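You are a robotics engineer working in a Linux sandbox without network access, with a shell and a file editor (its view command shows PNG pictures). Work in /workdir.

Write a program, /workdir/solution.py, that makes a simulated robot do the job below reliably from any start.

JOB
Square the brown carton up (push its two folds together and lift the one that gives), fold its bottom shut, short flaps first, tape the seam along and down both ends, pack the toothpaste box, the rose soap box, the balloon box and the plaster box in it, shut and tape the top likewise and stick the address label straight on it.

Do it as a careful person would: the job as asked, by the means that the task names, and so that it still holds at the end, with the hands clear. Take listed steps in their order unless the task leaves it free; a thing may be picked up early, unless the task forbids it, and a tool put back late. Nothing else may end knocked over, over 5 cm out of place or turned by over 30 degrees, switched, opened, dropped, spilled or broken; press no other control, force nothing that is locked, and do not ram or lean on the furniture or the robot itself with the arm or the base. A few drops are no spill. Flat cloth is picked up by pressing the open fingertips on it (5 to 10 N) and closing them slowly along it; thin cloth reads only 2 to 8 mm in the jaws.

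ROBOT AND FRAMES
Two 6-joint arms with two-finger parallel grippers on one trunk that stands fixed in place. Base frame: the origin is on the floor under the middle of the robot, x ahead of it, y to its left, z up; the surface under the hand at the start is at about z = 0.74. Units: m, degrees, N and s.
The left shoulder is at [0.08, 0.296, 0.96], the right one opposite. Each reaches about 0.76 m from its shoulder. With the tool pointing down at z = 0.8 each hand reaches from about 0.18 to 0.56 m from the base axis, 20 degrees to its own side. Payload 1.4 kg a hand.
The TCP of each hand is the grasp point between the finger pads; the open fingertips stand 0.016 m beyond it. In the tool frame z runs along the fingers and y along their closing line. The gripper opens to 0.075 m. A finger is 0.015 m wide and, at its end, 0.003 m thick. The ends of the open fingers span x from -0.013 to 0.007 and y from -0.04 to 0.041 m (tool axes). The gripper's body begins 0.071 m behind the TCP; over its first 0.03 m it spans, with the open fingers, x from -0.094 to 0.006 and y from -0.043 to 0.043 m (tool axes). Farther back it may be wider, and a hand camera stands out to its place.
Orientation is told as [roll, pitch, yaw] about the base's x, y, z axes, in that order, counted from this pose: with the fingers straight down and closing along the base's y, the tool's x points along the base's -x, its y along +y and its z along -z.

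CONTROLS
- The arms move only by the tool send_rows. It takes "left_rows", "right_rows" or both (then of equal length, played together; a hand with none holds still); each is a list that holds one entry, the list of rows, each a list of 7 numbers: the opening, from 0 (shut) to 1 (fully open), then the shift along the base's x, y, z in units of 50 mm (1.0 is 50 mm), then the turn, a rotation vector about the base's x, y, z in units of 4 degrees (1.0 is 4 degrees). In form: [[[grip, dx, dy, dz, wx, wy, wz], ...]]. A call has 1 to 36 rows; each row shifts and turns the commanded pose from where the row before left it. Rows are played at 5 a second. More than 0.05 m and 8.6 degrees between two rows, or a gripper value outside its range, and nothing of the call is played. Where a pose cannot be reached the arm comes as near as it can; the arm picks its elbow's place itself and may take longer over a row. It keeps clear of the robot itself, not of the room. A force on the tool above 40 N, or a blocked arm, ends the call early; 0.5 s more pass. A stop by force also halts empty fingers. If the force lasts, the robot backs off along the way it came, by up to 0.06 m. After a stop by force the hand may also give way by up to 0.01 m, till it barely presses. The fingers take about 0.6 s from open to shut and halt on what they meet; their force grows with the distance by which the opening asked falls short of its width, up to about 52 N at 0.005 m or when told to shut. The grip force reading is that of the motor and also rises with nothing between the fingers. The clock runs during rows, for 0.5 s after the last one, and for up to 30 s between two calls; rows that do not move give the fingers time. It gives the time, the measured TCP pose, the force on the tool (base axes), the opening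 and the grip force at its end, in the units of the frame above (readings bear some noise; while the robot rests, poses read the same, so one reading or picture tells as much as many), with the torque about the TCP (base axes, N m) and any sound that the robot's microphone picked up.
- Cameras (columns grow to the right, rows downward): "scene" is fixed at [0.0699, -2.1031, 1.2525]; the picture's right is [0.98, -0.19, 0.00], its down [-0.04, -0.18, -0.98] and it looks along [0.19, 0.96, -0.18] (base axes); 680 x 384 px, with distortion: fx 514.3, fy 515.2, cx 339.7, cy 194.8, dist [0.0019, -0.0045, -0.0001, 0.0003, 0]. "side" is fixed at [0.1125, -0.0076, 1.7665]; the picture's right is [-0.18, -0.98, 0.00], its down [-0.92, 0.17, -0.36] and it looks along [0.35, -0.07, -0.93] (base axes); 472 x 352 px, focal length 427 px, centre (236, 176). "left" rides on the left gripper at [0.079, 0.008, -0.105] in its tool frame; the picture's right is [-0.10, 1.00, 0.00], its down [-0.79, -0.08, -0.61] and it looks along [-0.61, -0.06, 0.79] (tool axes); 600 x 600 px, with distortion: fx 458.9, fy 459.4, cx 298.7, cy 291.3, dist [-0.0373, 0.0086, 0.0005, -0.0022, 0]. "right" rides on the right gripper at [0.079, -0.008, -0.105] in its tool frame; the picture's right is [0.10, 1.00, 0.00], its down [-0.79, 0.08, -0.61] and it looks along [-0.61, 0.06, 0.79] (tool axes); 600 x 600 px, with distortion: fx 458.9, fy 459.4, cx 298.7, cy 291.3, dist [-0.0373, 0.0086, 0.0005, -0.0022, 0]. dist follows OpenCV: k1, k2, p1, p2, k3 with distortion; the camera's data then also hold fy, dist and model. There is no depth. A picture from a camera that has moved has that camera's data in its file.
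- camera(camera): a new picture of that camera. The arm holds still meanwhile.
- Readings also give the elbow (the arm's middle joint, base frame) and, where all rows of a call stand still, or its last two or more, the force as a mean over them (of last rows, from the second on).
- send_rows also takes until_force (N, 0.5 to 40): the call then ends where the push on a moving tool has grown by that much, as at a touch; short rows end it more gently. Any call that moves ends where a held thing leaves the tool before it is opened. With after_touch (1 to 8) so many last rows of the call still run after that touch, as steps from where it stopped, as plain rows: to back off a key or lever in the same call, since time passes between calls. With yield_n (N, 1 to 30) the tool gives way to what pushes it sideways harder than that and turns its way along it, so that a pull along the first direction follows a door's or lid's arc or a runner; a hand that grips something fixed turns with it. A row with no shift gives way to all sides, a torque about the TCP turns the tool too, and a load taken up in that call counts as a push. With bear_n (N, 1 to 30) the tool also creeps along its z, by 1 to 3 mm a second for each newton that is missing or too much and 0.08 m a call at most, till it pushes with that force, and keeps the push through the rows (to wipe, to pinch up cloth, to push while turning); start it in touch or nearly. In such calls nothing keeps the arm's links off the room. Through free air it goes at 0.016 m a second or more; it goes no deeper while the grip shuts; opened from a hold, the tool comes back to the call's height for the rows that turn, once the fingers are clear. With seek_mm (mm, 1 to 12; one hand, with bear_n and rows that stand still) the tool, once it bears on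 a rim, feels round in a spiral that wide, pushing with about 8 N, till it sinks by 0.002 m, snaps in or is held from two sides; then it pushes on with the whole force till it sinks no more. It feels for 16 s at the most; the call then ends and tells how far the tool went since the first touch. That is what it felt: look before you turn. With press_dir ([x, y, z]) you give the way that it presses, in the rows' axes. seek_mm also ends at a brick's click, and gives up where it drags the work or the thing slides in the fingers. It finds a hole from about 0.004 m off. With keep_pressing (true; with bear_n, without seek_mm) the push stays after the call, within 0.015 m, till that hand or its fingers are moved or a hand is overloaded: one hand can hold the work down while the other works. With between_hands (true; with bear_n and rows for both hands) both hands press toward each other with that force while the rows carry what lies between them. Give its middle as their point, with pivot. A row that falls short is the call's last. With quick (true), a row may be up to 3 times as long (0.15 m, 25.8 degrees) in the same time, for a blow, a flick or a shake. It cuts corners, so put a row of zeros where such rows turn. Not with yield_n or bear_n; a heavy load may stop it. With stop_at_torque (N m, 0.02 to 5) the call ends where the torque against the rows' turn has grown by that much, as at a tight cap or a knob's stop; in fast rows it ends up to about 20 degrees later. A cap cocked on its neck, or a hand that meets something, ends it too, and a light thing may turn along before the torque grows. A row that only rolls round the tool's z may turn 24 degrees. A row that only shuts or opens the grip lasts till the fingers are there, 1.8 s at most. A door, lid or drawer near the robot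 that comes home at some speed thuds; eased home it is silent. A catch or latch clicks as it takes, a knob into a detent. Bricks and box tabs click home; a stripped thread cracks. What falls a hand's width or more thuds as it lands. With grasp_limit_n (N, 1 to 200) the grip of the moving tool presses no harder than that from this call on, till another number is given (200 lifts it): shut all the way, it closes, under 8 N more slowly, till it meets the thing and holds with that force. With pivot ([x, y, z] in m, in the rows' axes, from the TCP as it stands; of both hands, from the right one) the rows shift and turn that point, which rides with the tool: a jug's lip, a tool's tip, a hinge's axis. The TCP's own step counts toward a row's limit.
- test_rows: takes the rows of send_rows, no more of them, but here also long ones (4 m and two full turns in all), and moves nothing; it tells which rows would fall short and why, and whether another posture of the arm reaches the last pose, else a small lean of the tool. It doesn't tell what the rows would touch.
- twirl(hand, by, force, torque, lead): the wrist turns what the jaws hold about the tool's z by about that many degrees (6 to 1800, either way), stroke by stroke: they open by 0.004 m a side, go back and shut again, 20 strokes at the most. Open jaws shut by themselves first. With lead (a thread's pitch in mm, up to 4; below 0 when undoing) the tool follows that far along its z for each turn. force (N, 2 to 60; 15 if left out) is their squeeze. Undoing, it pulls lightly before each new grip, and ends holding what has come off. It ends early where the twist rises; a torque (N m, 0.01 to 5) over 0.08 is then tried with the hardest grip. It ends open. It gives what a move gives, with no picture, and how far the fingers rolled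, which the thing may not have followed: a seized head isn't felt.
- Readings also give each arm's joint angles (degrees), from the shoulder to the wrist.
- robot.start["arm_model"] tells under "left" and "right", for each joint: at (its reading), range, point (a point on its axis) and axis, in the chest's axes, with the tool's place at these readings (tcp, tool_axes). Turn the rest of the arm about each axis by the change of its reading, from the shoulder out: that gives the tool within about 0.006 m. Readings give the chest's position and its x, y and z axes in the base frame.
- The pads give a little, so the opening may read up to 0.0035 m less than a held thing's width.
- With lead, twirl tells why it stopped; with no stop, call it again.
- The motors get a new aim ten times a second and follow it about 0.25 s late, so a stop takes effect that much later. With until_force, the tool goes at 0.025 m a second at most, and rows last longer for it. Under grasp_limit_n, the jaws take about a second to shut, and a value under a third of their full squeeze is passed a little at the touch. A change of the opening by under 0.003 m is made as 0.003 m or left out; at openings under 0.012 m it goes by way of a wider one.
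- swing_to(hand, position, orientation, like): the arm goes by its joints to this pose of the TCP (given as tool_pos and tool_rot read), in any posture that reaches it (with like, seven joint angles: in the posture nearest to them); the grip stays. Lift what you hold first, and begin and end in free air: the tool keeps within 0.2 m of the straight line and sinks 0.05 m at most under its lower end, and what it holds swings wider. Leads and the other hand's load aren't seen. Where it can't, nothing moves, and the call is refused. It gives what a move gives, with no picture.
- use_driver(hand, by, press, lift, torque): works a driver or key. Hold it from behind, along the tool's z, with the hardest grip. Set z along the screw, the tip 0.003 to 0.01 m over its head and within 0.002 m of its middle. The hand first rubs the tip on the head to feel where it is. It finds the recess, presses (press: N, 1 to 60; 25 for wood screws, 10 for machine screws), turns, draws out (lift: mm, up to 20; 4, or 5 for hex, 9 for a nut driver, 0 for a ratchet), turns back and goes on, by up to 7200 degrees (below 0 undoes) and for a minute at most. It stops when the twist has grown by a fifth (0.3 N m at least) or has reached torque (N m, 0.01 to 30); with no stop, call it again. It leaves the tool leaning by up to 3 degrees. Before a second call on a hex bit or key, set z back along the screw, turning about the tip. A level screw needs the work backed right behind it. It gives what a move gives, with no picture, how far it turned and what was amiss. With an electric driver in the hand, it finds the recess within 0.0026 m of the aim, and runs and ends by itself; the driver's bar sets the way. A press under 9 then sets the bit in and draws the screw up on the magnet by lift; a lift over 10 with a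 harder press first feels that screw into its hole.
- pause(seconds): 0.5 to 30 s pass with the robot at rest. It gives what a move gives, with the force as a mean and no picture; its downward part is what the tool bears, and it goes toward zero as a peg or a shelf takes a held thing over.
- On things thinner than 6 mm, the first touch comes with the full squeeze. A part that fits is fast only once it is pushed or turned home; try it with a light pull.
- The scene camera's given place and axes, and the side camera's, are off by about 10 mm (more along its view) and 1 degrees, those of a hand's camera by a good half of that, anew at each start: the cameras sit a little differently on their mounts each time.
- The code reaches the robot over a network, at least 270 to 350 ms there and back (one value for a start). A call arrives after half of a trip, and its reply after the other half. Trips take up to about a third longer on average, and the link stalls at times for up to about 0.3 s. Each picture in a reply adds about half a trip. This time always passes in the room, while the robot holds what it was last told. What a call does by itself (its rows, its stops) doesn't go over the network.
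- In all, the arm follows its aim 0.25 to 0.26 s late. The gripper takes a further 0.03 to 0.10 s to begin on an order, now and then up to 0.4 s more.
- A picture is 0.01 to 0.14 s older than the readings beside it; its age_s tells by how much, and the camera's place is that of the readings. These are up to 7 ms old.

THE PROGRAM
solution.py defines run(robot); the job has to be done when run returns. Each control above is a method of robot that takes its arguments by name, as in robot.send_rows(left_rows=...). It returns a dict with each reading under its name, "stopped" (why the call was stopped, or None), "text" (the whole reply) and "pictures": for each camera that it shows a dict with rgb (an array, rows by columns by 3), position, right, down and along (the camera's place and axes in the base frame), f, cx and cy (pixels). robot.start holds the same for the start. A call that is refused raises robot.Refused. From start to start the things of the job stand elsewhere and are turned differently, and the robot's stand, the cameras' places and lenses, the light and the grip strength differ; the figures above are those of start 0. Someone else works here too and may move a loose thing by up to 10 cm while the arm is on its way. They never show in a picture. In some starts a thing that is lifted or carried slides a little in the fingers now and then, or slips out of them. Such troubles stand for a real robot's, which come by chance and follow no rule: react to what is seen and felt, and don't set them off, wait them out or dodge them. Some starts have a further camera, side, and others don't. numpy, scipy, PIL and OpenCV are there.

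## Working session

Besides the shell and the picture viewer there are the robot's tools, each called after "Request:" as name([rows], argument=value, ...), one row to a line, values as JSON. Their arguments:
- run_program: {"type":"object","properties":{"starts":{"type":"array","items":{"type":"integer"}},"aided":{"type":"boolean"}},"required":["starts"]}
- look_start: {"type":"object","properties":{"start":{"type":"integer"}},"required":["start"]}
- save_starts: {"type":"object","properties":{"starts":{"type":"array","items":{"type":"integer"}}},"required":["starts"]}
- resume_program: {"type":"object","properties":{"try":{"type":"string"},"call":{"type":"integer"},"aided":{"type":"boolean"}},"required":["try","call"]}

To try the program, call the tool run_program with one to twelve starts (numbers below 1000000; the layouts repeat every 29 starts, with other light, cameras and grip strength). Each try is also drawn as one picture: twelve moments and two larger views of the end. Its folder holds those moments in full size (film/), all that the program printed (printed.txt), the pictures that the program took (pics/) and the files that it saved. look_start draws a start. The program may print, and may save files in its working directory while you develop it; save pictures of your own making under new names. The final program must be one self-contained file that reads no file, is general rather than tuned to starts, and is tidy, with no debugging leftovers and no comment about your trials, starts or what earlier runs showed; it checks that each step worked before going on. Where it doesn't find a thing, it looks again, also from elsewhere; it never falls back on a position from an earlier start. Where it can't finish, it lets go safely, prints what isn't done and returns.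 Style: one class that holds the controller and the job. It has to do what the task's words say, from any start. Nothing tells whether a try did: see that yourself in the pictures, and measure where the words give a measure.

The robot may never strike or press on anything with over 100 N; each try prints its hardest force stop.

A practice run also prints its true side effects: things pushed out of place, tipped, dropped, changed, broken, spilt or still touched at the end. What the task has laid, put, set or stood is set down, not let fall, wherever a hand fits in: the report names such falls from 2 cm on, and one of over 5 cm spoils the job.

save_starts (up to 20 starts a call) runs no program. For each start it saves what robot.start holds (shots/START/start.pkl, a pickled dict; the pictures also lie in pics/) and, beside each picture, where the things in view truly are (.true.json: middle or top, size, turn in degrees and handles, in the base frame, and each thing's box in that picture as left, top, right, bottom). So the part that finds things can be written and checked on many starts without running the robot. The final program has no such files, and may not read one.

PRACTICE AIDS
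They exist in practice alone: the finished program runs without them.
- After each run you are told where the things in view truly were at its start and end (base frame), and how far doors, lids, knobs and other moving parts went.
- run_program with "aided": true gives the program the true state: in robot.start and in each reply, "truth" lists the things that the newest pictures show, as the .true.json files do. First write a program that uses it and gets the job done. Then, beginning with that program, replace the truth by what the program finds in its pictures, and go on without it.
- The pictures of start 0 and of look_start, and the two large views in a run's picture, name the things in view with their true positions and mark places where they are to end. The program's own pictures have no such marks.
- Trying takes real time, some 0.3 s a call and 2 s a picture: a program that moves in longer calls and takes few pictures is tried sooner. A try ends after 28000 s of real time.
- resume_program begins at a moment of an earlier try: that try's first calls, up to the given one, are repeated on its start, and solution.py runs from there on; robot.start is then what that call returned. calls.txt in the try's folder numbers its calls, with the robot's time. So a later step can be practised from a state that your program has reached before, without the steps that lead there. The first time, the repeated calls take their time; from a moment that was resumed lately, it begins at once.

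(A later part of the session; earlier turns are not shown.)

Request:
run_program(starts=[3,5,28], aided=true)

```text
start 3: the program crashed; ended at 115 s after 50 calls; force stops 0; side effects: none; picture: runs/064_start3/film.png
truly, at the start (base frame, m): toothpaste box middle [0.31, 0.191, 0.756], turned 104.0 degrees; brown carton inside top [0.405, -0.005, 0.828], turned -90.0 degrees; rose soap box middle [0.419, 0.245, 0.755], turned 168.0 degrees; balloon box middle [0.351, 0.367, 0.758], turned 138.0 degrees; plaster box middle [0.335, -0.37, 0.753], turned -93.0 degrees; address label middle [0.535, 0.24, 0.815], turned -90.0 degrees; blue tape gun middle [0.484, -0.441, 0.769], turned 10.0 degrees; brown carton right bottom flap middle [0.36, -0.21, 0.745], turned to -0.0 degrees (shut 90.0, open 0.0); brown carton back bottom flap middle [0.356, -0.175, 0.752], turned to 0.0 degrees (shut 90.0, open 0.0); brown carton right wall middle [0.45, -0.21, 0.745], turned to 2.0 degrees (shut 90.0, open 0.0); brown carton back wall middle [0.45, -0.175, 0.752], turned to 178.0 degrees (shut 90.0, open 0.0); brown carton right top flap middle [0.54, -0.21, 0.745], turned to -0.0 degrees (shut 90.0, open 0.0); brown carton back top flap middle [0.544, -0.175, 0.752], turned to 0.0 degrees (shut 90.0, open 0.0)
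truly, at the end (base frame, m): brown carton middle [0.45, -0.005, 0.742], turned -90.0 degrees; toothpaste box middle [0.31, 0.191, 0.756], turned 104.0 degrees; brown carton inside top [0.405, -0.005, 0.828], turned -90.0 degrees; rose soap box middle [0.419, 0.245, 0.755], turned 168.0 degrees; balloon box middle [0.351, 0.367, 0.758], turned 138.0 degrees; plaster box middle [0.335, -0.37, 0.753], turned -93.0 degrees; address label middle [0.535, 0.24, 0.815], turned -90.0 degrees; brown carton back bottom flap middle [0.356, -0.175, 0.752], turned to 0.0 degrees (shut 90.0, open 0.0); brown carton back wall middle [0.45, -0.175, 0.752], turned to 178.0 degrees (shut 90.0, open 0.0); brown carton right bottom flap middle [0.36, -0.21, 0.745], turned to -0.0 degrees (shut 90.0, open 0.0); brown carton right wall middle [0.45, -0.21, 0.745], turned to 2.0 degrees (shut 90.0, open 0.0); brown carton front bottom flap middle [0.356, -0.005, 0.742], turned to 0.0 degrees (shut 90.0, open 0.0); brown carton left bottom flap middle [0.36, 0.03, 0.749], turned to 0.0 degrees (shut 90.0, open 0.0); brown carton left wall middle [0.45, 0.03, 0.749], turned to 2.0 degrees (shut 90.0, open 0.0); brown carton back top flap middle [0.544, -0.175, 0.752], turned to 0.0 degrees (shut 90.0, open 0.0); brown carton right top flap middle [0.54, -0.21, 0.745], turned to -0.0 degrees (shut 90.0, open 0.0)
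truly, parts that move: brown carton right bottom flap turns from 90 (shut) to 0 (open) degrees: -0 at the start, -0 to -0 on the way, -0 at the end; brown carton back bottom flap turns from 90 (shut) to 0 (open) degrees: 0 at the start, 0 to 0 on the way, 0 at the end; brown carton right wall turns from 90 (shut) to 0 (open) degrees: 2 at the start, 2 to 2 on the way, 2 at the end; brown carton back wall turns from 90 (shut) to 0 (open) degrees: 178 at the start, 178 to 178 on the way, 178 at the end; brown carton right top flap turns from 90 (shut) to 0 (open) degrees: -0 at the start, -0 to -0 on the way, -0 at the end; brown carton back top flap turns from 90 (shut) to 0 (open) degrees: 0 at the start, 0 to 0 on the way, 0 at the end; brown carton left wall turns from 90 (shut) to 0 (open) degrees: 2 at the start, 2 to 2 on the way, 2 at the end; brown carton front top flap turns from 90 (shut) to 0 (open) degrees: 0 at the start, 0 to 0 on the way, 0 at the end
Traceback (most recent call last):
  File "solution.py", line 829, in run
    c=Dev(robot); t=time.process_time(); c.survey(); c.save(); c.robot.fresh=list(c.robot.truth)
                                         ~~~~~~~~^^
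  File "solution.py", line 762, in survey
    self.find(name, *sorted(HANDS, reverse=name in ('tape gun', 'plaster box')))
    ~~~~~~~~~^^^^^^^^^^^^^^^^^^^^^^^^^^^^^^^^^^^^^^^^^^^^^^^^^^^^^^^^^^^^^^^^^^^
  File "solution.py", line 709, in find
    raise RuntimeError(f'the {name} is not to be seen')
RuntimeError: the balloon box is not to be seen

start 5: the program crashed; ended at 98 s after 40 calls; force stops 0; side effects: none; picture: runs/064_start5/film.png
truly, at the start (base frame, m): brown carton middle [0.405, 0.155, 0.742], turned -103.0 degrees; toothpaste box middle [0.286, 0.405, 0.756], turned -92.0 degrees; brown carton inside top [0.362, 0.165, 0.828], turned -103.0 degrees; rose soap box middle [0.376, 0.393, 0.755], turned 177.0 degrees; balloon box middle [0.361, 0.525, 0.758], turned 101.0 degrees; plaster box middle [0.3, -0.2, 0.753], turned -98.0 degrees; address label middle [0.523, 0.413, 0.815], turned -62.0 degrees; blue tape gun middle [0.431, -0.262, 0.769], turned -3.0 degrees; brown carton left bottom flap middle [0.326, 0.209, 0.749], turned to 0.0 degrees (shut 90.0, open 0.0); brown carton front bottom flap middle [0.314, 0.176, 0.742], turned to 0.0 degrees (shut 90.0, open 0.0); brown carton left wall middle [0.413, 0.189, 0.749], turned to 2.0 degrees (shut 90.0, open 0.0); label feeder middle [0.546, 0.425, 0.777], turned -62.0 degrees; brown carton right wall middle [0.359, -0.045, 0.745], turned to 2.0 degrees (shut 90.0, open 0.0); brown carton left top flap middle [0.501, 0.169, 0.749], turned to 0.0 degrees (shut 90.0, open 0.0); brown carton right top flap middle [0.447, -0.065, 0.745], turned to -0.0 degrees (shut 90.0, open 0.0); brown carton right bottom flap middle [0.272, -0.025, 0.745], turned to -0.0 degrees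 (shut 90.0, open 0.0)
truly, at the end (base frame, m): brown carton middle [0.405, 0.155, 0.742], turned -103.0 degrees; toothpaste box middle [0.286, 0.405, 0.756], turned -92.0 degrees; brown carton inside top [0.362, 0.165, 0.828], turned -103.0 degrees; rose soap box middle [0.376, 0.393, 0.755], turned 177.0 degrees; balloon box middle [0.361, 0.525, 0.758], turned 101.0 degrees; plaster box middle [0.3, -0.2, 0.753], turned -98.0 degrees; address label middle [0.523, 0.413, 0.815], turned -62.0 degrees; brown carton right wall middle [0.359, -0.045, 0.745], turned to 2.0 degrees (shut 90.0, open 0.0); brown carton right bottom flap middle [0.272, -0.025, 0.745], turned to -0.0 degrees (shut 90.0, open 0.0); brown carton back wall middle [0.367, -0.011, 0.752], turned to 178.0 degrees (shut 90.0, open 0.0); brown carton back bottom flap middle [0.276, 0.011, 0.752], turned to 0.0 degrees (shut 90.0, open 0.0); brown carton right top flap middle [0.447, -0.065, 0.745], turned to -0.0 degrees (shut 90.0, open 0.0); blue tape gun middle [0.431, -0.262, 0.769], turned -3.0 degrees; brown carton back top flap middle [0.459, -0.032, 0.752], turned to 0.0 degrees (shut 90.0, open 0.0); brown carton left bottom flap middle [0.326, 0.209, 0.749], turned to 0.0 degrees (shut 90.0, open 0.0); brown carton front bottom flap middle [0.314, 0.176, 0.742], turned to 0.0 degrees (shut 90.0, open 0.0)
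truly, parts that move: brown carton left bottom flap turns from 90 (shut) to 0 (open) degrees: 0 at the start, 0 to 0 on the way, 0 at the end; brown carton front bottom flap turns from 90 (shut) to 0 (open) degrees: 0 at the start, 0 to 0 on the way, 0 at the end; brown carton left wall turns from 90 (shut) to 0 (open) degrees: 2 at the start, 2 to 2 on the way, 2 at the end; brown carton right wall turns from 90 (shut) to 0 (open) degrees: 2 at the start, 2 to 2 on the way, 2 at the end; brown carton left top flap turns from 90 (shut) to 0 (open) degrees: 0 at the start, 0 to 0 on the way, 0 at the end; brown carton right top flap turns from 90 (shut) to 0 (open) degrees: -0 at the start, -0 to -0 on the way, -0 at the end; brown carton right bottom flap turns from 90 (shut) to 0 (open) degrees: -0 at the start, -0 to -0 on the way, -0 at the end; brown carton back top flap turns from 90 (shut) to 0 (open) degrees: 0 at the start, 0 to 0 on the way, 0 at the end
Traceback (most recent call last):
  File "solution.py", line 829, in run
    c=Dev(robot); t=time.process_time(); c.survey(); c.save(); c.robot.fresh=list(c.robot.truth)
                                         ~~~~~~~~^^
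  File "solution.py", line 762, in survey
    self.find(name, *sorted(HANDS, reverse=name in ('tape gun', 'plaster box')))
    ~~~~~~~~~^^^^^^^^^^^^^^^^^^^^^^^^^^^^^^^^^^^^^^^^^^^^^^^^^^^^^^^^^^^^^^^^^^^
  File "solution.py", line 709, in find
    raise RuntimeError(f'the {name} is not to be seen')
RuntimeError: the tape gun is not to be seen

start 28: the program crashed; ended at 100 s after 40 calls; force stops 0; side effects: none; picture: runs/064_start28/film.png
truly, at the start (base frame, m): toothpaste box middle [0.421, 0.396, 0.756], turned -83.0 degrees; brown carton inside top [0.475, 0.177, 0.828], turned -87.0 degrees; rose soap box middle [0.528, 0.432, 0.755], turned -9.0 degrees; balloon box middle [0.438, 0.533, 0.758], turned -107.0 degrees; plaster box middle [0.424, -0.157, 0.753], turned -97.0 degrees; address label middle [0.674, 0.392, 0.815], turned -124.0 degrees; brown carton back bottom flap middle [0.436, 0.005, 0.752], turned to 0.0 degrees (shut 90.0, open 0.0); brown carton right bottom flap middle [0.442, -0.03, 0.745], turned to -0.0 degrees (shut 90.0, open 0.0); brown carton front bottom flap middle [0.426, 0.174, 0.742], turned to 0.0 degrees (shut 90.0, open 0.0); brown carton back wall middle [0.53, 0.01, 0.752], turned to 178.0 degrees (shut 90.0, open 0.0); brown carton right wall middle [0.532, -0.025, 0.745], turned to 2.0 degrees (shut 90.0, open 0.0); brown carton left bottom flap middle [0.428, 0.21, 0.749], turned to 0.0 degrees (shut 90.0, open 0.0); brown carton left wall middle [0.518, 0.215, 0.749], turned to 2.0 degrees (shut 90.0, open 0.0); brown carton back top flap middle [0.623, 0.016, 0.752], turned to 0.0 degrees (shut 90.0, open 0.0); brown carton right top flap middle [0.621, -0.02, 0.745], turned to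 -0.0 degrees (shut 90.0, open 0.0); brown carton front top flap middle [0.613, 0.185, 0.742], turned to 0.0 degrees (shut 90.0, open 0.0)
truly, at the end (base frame, m): brown carton middle [0.52, 0.18, 0.742], turned -87.0 degrees; toothpaste box middle [0.421, 0.396, 0.756], turned -83.0 degrees; brown carton inside top [0.475, 0.177, 0.828], turned -87.0 degrees; rose soap box middle [0.528, 0.432, 0.755], turned -9.0 degrees; balloon box middle [0.438, 0.533, 0.758], turned -107.0 degrees; plaster box middle [0.424, -0.157, 0.753], turned -97.0 degrees; address label middle [0.674, 0.392, 0.815], turned -124.0 degrees; blue tape gun middle [0.636, -0.199, 0.769], turned 30.0 degrees; brown carton right bottom flap middle [0.442, -0.03, 0.745], turned to -0.0 degrees (shut 90.0, open 0.0); brown carton right wall middle [0.532, -0.025, 0.745], turned to 2.0 degrees (shut 90.0, open 0.0); brown carton left bottom flap middle [0.428, 0.21, 0.749], turned to 0.0 degrees (shut 90.0, open 0.0); brown carton back bottom flap middle [0.436, 0.005, 0.752], turned to 0.0 degrees (shut 90.0, open 0.0); brown carton front bottom flap middle [0.426, 0.174, 0.742], turned to 0.0 degrees (shut 90.0, open 0.0); brown carton back wall middle [0.53, 0.01, 0.752], turned to 178.0 degrees (shut 90.0, open 0.0); brown carton right top flap middle [0.621, -0.02, 0.745], turned to -0.0 degrees (shut 90.0, open 0.0); brown carton back top flap middle [0.623, 0.016, 0.752], turned to 0.0 degrees (shut 90.0, open 0.0)
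truly, parts that move: brown carton back bottom flap turns from 90 (shut) to 0 (open) degrees: 0 at the start, 0 to 0 on the way, 0 at the end; brown carton right bottom flap turns from 90 (shut) to 0 (open) degrees: -0 at the start, -0 to -0 on the way, -0 at the end; brown carton front bottom flap turns from 90 (shut) to 0 (open) degrees: 0 at the start, 0 to 0 on the way, 0 at the end; brown carton back wall turns from 90 (shut) to 0 (open) degrees: 178 at the start, 178 to 178 on the way, 178 at the end; brown carton right wall turns from 90 (shut) to 0 (open) degrees: 2 at the start, 2 to 2 on the way, 2 at the end; brown carton left bottom flap turns from 90 (shut) to 0 (open) degrees: 0 at the start, 0 to 0 on the way, 0 at the end; brown carton left wall turns from 90 (shut) to 0 (open) degrees: 2 at the start, 2 to 2 on the way, 2 at the end; brown carton back top flap turns from 90 (shut) to 0 (open) degrees: 0 at the start, 0 to 0 on the way, 0 at the end
Traceback (most recent call last):
  File "solution.py", line 829, in run
    c=Dev(robot); t=time.process_time(); c.survey(); c.save(); c.robot.fresh=list(c.robot.truth)
                                         ~~~~~~~~^^
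  File "solution.py", line 762, in survey
    self.find(name, *sorted(HANDS, reverse=name in ('tape gun', 'plaster box')))
    ~~~~~~~~~^^^^^^^^^^^^^^^^^^^^^^^^^^^^^^^^^^^^^^^^^^^^^^^^^^^^^^^^^^^^^^^^^^^
  File "solution.py", line 709, in find
    raise RuntimeError(f'the {name} is not to be seen')
RuntimeError: the tape gun is not to be seen
```

```bash
cd /workdir && ls src dev v old old/* && wc -l src/*.py
```

```text
dev:
cam.py
e1.py
e10.py
e11.py
e12.py
e13.py
e14.py
e15.py
e16.py
e17.py
e18.py
e19.py
e2.py
e20.py
e21.py
e22.py
e23.py
e24.py
e25.py
e26.py
e27.py
e28.py
e29.py
e3.py
e30.py
e31.py
e32.py
e33.py
e34.py
e35.py
e36.py
e4.py
e5.py
e6.py
e7.py
e8.py
e9.py
f1.py
flip.py
g.py
kin.py
lab.py
lib.py
off.py
pack.py
q2.py
st.py
st2.py
st3.py
st4.py
t.py
tape.py

old:
src1

old/src1:
dev.py
p0.py
p1.py

src:
dev.py
p0.py
p1.py
p2.py
p3.py

v:
base.py
design.py
lay.py
nb.py
sim.py
t1.py
t2.py
t3.py
t4.py
t5.py
t6.py
t7.py
t8.py
t9.py
vis.py
   63 src/dev.py
  181 src/p0.py
  131 src/p1.py
  232 src/p2.py
  220 src/p3.py
  827 total
```

```bash
cd /workdir && cat src/p0.py src/p1.py
```

```text
"""Erects, packs, tapes and labels a carton with two arms.

Poses are 4 x 4 matrices in the base frame; lengths are in metres and angles in degrees. Things are modelled as sets of
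blocks, which serve both to find them in the hands' pictures and to keep the arms clear of them.
"""
import itertools
from types import SimpleNamespace

import cv2
import numpy as np
from scipy.optimize import least_squares
from scipy.spatial.transform import Rotation

X, Y, Z = np.eye(3)
TABLE = 0.74

HANDS = {'left': 1, 'right': -1}
TIP = 0.016
JAW = 0.075
JOINT_RANGE = np.array([[-148, 173], [-88, 118], [2, 175], [-88, 88], [2, 178], [-118, 118]], float)
MOTOR_STIFFNESS = np.array([300, 400, 400, 14, 12, 11.0])
LINK_SAG = np.array([0.05, 0.05, 0.13, 0.4, 0.4, 0.4])
LENS = np.array([0.079, 0, -0.105])
FINGER_BALLS = np.array([[0, 0.002, 0.011, 0.005], [-0.008, 0.004, -0.006, 0.011], [-0.02, 0.009, -0.029, 0.019],
                         [-0.055, 0.012, -0.048, 0.017], [-0.08, 0.012, -0.058, 0.014]])
PALM_BALLS = np.array([[x, y, -0.074, 0.019] for x in (-0.077, -0.044, -0.011) for y in (-0.03, 0, 0.03)]
                      + [[-0.044, 0, z, 0.034] for z in (-0.11, -0.145, -0.18)])
CAMERA_BALLS = np.array([[x, 0, -0.125, 0.012] for x in (0.005, 0.022, 0.039, 0.056)] + [[0.087, 0, -0.118, 0.022]])
# Joint angles from which either hand overlooks its half of the table, varied enough to reveal the arm's errors.
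SURVEY = [[20, 0, 140, -25, 60, -95], [45, -5, 140, 20, 130, -75], [40, -10, 105, 65, 80, 10], [15, 50, 50, 65, 45, -45],
          [30, 30, 80, 75, 135, -100], [-30, 0, 120, 75, 55, -70], [-30, 0, 120, 45, 55, 65]]

# Colour and size of each box, in the order of packing.
BOXES = {'toothpaste box': ('teal', (0.135, 0.038, 0.032)), 'rose soap box': ('pink', (0.082, 0.054, 0.03)),
         'balloon box': ('yellow', (0.072, 0.048, 0.036)), 'plaster box': ('blue', (0.078, 0.05, 0.026))}
LABEL = (0.114, 0.076, 0.0004)
FEEDER_TOP = 0.075
GUN_MIDDLE = 0.029
ROLLER = np.array([0.1415, -0.0505, 0])

# Hue, its spread, and the least and greatest strength of each colour, in logarithmic chroma.
COLOURS = {'teal': (181, 22, 0.35, 9), 'pink': (18, 32, 0.2, 9), 'yellow': (-82, 11, 0.5, 9), 'blue': (132, 26, 0.3, 9),
           'brown': (-57, 17, 0.24, 1.5), 'orange': (-66, 14, 0.65, 9), 'green': (214, 40, 0.06, 0.33),
           'white': (0, 180, 0, 0.075), 'navy': (125, 40, 0.15, 0.9)}


# -------------------------------------------------------------------- geometry

def cos(a):
    return np.cos(np.radians(a))


def sin(a):
    return np.sin(np.radians(a))


def length(v):
    return np.linalg.norm(v, axis=-1)


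def unit(v):
    return np.asarray(v, float) / np.linalg.norm(v)


def cross(a, b):
    return a[..., [1, 2, 0]] * b[..., [2, 0, 1]] - a[..., [2, 0, 1]] * b[..., [1, 2, 0]]


def level(a):
    """The level unit vector with bearing a."""
    return np.array([cos(a), sin(a), 0.0])


def bearing(v):
    return np.degrees(np.arctan2(v[1], v[0]))


def wrap(a, period=360):
    return (a + period / 2) % period - period / 2


def pose(p=(0, 0, 0), R=np.eye(3)):
    T = np.eye(4)
    T[:3, :3], T[:3, 3] = R, p
    return T


def spun(vector):
    return cv2.Rodrigues(np.radians(vector))[0]


def turn(axis, a, about=(0, 0, 0)):
    """The rotation by a about an axis through a point."""
    R = spun(unit(axis) * a)
    return pose(about - R @ np.asarray(about, float), R)


def on_table(x, y, yaw):
    return pose((x, y, TABLE)) @ turn(Z, yaw)


def raised(T, height):
    return pose(height * Z) @ T


def aimed(p, z, x=None, y=None):
    """The pose at p with this z axis and its x or y axis as near as may be to the one given."""
    z = unit(z)
    x = unit(cross(y, z) if x is None else x - z * (x @ z))
    return pose(p, np.column_stack([x, cross(z, x), z]))


def tip_at(p, z, x=None, y=None):
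    """The tool pose with the fingertips at p."""
    return aimed(p, z, x, y) @ pose(-TIP * Z)


def apply(T, points):
    return np.asarray(points, float) @ T[:3, :3].T + T[:3, 3]


def step(A, B):
    """Shift and rotation vector that lead from pose A to pose B."""
    return B[:3, 3] - A[:3, 3], Rotation.from_matrix(B[:3, :3] @ A[:3, :3].T).as_rotvec(degrees=True)


def blend(A, B, k):
    shift, spin = step(A, B)
    return pose(A[:3, 3] + k * shift, spun(k * spin) @ A[:3, :3])


inverse = np.linalg.inv


def block(T, size, at=(0, 0, 0)):
    """A cuboid, as the map from the unit cube."""
    return T @ pose(at, np.diag(size))


def disc(T, radius, height, at):
    return [block(T @ pose(at) @ turn(Z, a), (1.974 * radius, 0.393 * radius, height)) for a in np.arange(0, 180, 22.5)]


def spots(blocks, pitch, fill=1.0):
    """Points that fill the blocks, or that share of them, about `pitch` apart."""
    rows = lambda size: np.linspace(-fill / 2, fill / 2, int(size / pitch) + 2) if size > 0.006 else [0]
    return np.vstack([apply(B, list(itertools.product(*map(rows, length(B[:3, :3].T))))) for B in blocks])


def balls_at(points, radius):
    return np.column_stack([points, np.broadcast_to(radius, len(points))])


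def moved(T, balls):
    return balls_at(apply(T, balls[:, :3]), balls[:, 3])


def gap(balls, others):
    """The least distance between two sets of balls."""
    return (length(balls[:, None, :3] - others[:, :3]) - balls[:, 3:] - others[:, 3]).min()


def clearance(balls, blocks):
    """The least distance from balls to blocks."""
    size = np.linalg.norm(blocks[:, :3, :3], axis=1)[:, None]
    out = np.abs((balls[:, :3] - blocks[:, None, :3, 3]) @ blocks[:, :3, :3]) / size - size / 2
    return (length(np.maximum(out, 0)) + np.minimum(out.max(2), 0) - balls[:, 3]).min()


def carton_blocks(K, shear, upper, lower):
    """The carton's panels: z along the tube, y along its long walls, and flaps in the order far, left, near, right."""
    across, blocks = 0.085 * level(-shear), []
    for k, (middle, facing) in enumerate(((across, 0), (0.12 * Y, 90 - shear), (-across, 180), (-0.12 * Y, 270 - shear))):
        wall, (width, height) = K @ pose(middle) @ turn(Z, facing) @ pose(0.00175 * X), ((0.24, 0.101), (0.17, 0.094))[k % 2]
        blocks.append(block(wall, (0.0035, width, height)))
        for end, angles in ((0, upper), (180, lower)):
            hinge = wall @ turn(X, end) @ pose(height / 2 * Z) @ turn(Y, -angles[k])
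            blocks.append(block(hinge, (0.0035, width - 0.006, 0.0855), 0.04275 * Z))
    return np.array(blocks)


# -------------------------------------------------------------------- pictures

CUBE_EDGES = [np.roll([[a, b, -0.5], [a, b, 0.5]], k, 1) for k in range(3) for a in (-0.5, 0.5) for b in (-0.5, 0.5)]


def chroma(rgb):
    logs = np.log(rgb + 4)
    return logs[..., ::2] - logs[..., 1:2]


def develop(picture):
    """A picture with a mask for each colour; the green table sets its white balance."""
    rgb = cv2.GaussianBlur(np.asarray(picture['rgb'], np.float32), (0, 0), 0.7)
    c, light = chroma(cv2.GaussianBlur(rgb, (0, 0), 0.8)), rgb.max(-1)
    table = c[(np.abs(c.sum(-1) + 0.26) < 0.13) & (np.abs(c[..., 0] - c[..., 1]) < 0.16) & (light > 90)]
    c -= (np.median(table[::7], 0) if len(table) > 8000 else (-0.1, -0.12)) + np.array([0.12, 0.08])
    hue, strength = np.degrees(np.arctan2(c[..., 1], c[..., 0])), length(c)
    lit = {'white': light > 150, 'navy': light < 90}
    masks = {name: (np.abs(wrap(hue - mid)) < spread) & (low < strength) & (strength < high) & lit.get(name, light > 55)
             for name, (mid, spread, low, high) in COLOURS.items()}
    masks['dark'] = (light < 55) | (light < 95) & (strength < 0.45) & ~(masks['green'] & (light > 70))
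    axes = Rotation.from_matrix(np.column_stack([picture[k] for k in ('right', 'down', 'along')])).as_matrix()
    return SimpleNamespace(rgb=rgb, masks=masks, camera=pose(picture['position'], axes),
                           f=np.array([picture['f'], picture.get('fy', picture['f'])]),
                           centre=np.array([picture['cx'], picture['cy']]), dist=picture.get('dist', np.zeros(5)))


def project(view, points):
    """Pixels of points given in the camera's frame; outside the picture for points that it cannot show."""
    xy = points[..., :2] / np.maximum(points[..., 2:], 1e-3)
    x, y = xy[..., :1], xy[..., 1:]
    r2, (k1, k2, p1, p2, k3) = x * x + y * y, view.dist
    bent = xy * (1 + r2 * (k1 + r2 * (k2 + r2 * k3)) + 2 * (p1 * y + p2 * x)) + r2 * (p2, p1)
    return np.where(r2 < 1.2, bent * view.f + view.centre, -99).astype(np.float32)


def sample(image, pixels, outside=0):
    """The image at a table of pixels."""
    return cv2.remap(image.astype(np.float32, copy=False), pixels, None, cv2.INTER_LINEAR, borderValue=(outside,) * 3)


def unclear(view, colour):
    """Where a picture tells nothing about a thing of this colour: on the dark robot and on the white print of boxes."""
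    masks = view.masks
    if colour in ('white', 'navy'):
        return masks['dark'] & ~masks['navy'] | masks['white'] & (colour == 'navy')
    return masks['dark'] | masks['white'] & (colour not in ('brown', 'orange'))


def evidence(view, colour, points):
    """For a table of points in the base frame: 1 where the picture shows the colour, -1 where it shows another."""
    image = np.where(view.masks[colour], 1, unclear(view, colour) - 1.0)
    return sample(image, project(view, apply(inverse(view.camera), points)))


def hidden(rays, blocks, reach=np.inf):
    """Which rays from the origin meet a block within `reach` times their length."""
    into = inverse(blocks)
    along = np.einsum('kij,nj->nki', into[:, :3, :3], rays) + 1e-12
    ends = (np.array([-0.5, 0.5])[:, None, None, None] - into[:, :3, 3]) / along
    return (np.maximum(ends.min(0).max(-1), 0) < np.minimum(ends.max(0).min(-1), reach)).any(1)


def placed(blocks, index, places):
    return np.einsum('nij,nj->ni', blocks[index, :3, :3], places) + blocks[index, :3, 3]


def edges(view, blocks, colour, radius):
    """Matches the outline of blocks (in the camera's frame) with the border of a colour, within `radius` pixels.

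    Returns for each match the block, the place on it, and the normal of the plane of sight that it should lie in.
    """
    outline = []
    for i, (B, eye) in enumerate(zip(blocks, inverse(blocks)[:, :3, 3])):
        for ends in CUBE_EDGES:
            if (ends.sum(0) * eye > 0.5).sum() == 1:
                a, b = apply(B, ends)
                normal, n = unit(cross(a, b)), int(length(b - a) / 0.006 + 0.4)
                normal *= -np.sign(normal @ B[:3, 3])
                outline += [(i, *(ends[0] + (k + 0.5) / n * (ends[1] - ends[0])), *normal) for k in range(n)]
    outline = np.reshape(outline, (-1, 7))
    rays = placed(blocks, outline[:, 0].astype(int), outline[:, 1:4])
    rays /= length(rays)[:, None]
    keep = (project(view, rays) > 0).all(1) & ~hidden(rays + 2 * outline[:, 4:] / view.f[0], blocks)
    index, places, out, rays = outline[keep, 0].astype(int), outline[keep, 1:4], outline[keep, 4:], rays[keep]
    if not keep.any():
        return index, places, out
    steps = np.arange(-radius - 4, radius + 5)
    pixels = project(view, rays[:, None] + steps[:, None] * out[:, None] / view.f[0])
    own, other = sample(view.masks[colour], pixels), 1 - sample(view.masks[colour] | unclear(view, colour), pixels, 1)
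    border = np.min([own[:, :-8], own[:, 1:-7], other[:, 7:-1], other[:, 8:]], 0) > 0.7
    first, rows = np.argmin(np.where(border, np.abs(steps[4:-4]), 1e3), 1), np.arange(len(index))[:, None]
    middle = np.clip(first + own[rows, first[:, None] + np.arange(9)].sum(1).astype(int), 3, len(steps) - 4)
    across = sample(view.rgb, pixels)[rows, middle[:, None] + np.arange(-3, 4)]
    across -= across[:, -1:]
    share = np.einsum('nkc,nc->nk', across, across[:, 0]) / (length(across[:, :1]) ** 2 + 1e-6)
    offset, keep = steps[middle] - 3.5 + np.clip(share, 0, 1).sum(1), border.any(1)
    return index[keep], places[keep], (out - offset[:, None] / view.f[0] * rays)[keep]


def fit(views, model, spread, radii):
    """Fits model(x), which gives the cameras' poses and a list of (colour, blocks), to the colour borders in the views.

    x is expected within `spread` of zero. Returns it, its uncertainty and the number of matches that agree with it.
    """
    spread = np.asarray(spread, float)
    x, nudges = np.zeros(len(spread)), 1e-3 * np.eye(len(spread))

    def misses(x):
        cameras, parts = model(x * spread)
        cameras, rows = inverse(cameras), [np.zeros(0)]
        for i, j, (index, places, normals) in matches:
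            points = apply(cameras[i], placed(parts[j][1], index, places))
            rows.append(views[i].f[0] * (points * normals).sum(1) / length(points))
        return np.concatenate(rows)

    for radius in radii:
        cameras, parts = model(x * spread)
        matches = [(i, j, edges(view, inverse(cameras[i]) @ blocks, colour, radius))
                   for i, view in enumerate(views) for j, (colour, blocks) in enumerate(parts)]
        matches = [match for match in matches if len(match[2][0])]
        miss, change, scale = misses(x), np.zeros(len(x)), radius / 4
        slopes = np.column_stack([(misses(x + nudge) - miss) / 1e-3 for nudge in nudges])
        for _ in range(8):
            weights = 1 / (scale ** 2 + (miss + slopes @ change) ** 2) / 9
            doubt = inverse(slopes.T * weights @ slopes + np.eye(len(x)))
            change = -doubt @ (slopes.T * weights @ miss + x)
        x += change
    return x * spread, np.sqrt(np.diag(doubt)) * spread, (np.abs(miss + slopes @ change) < 1.5).sum()
```

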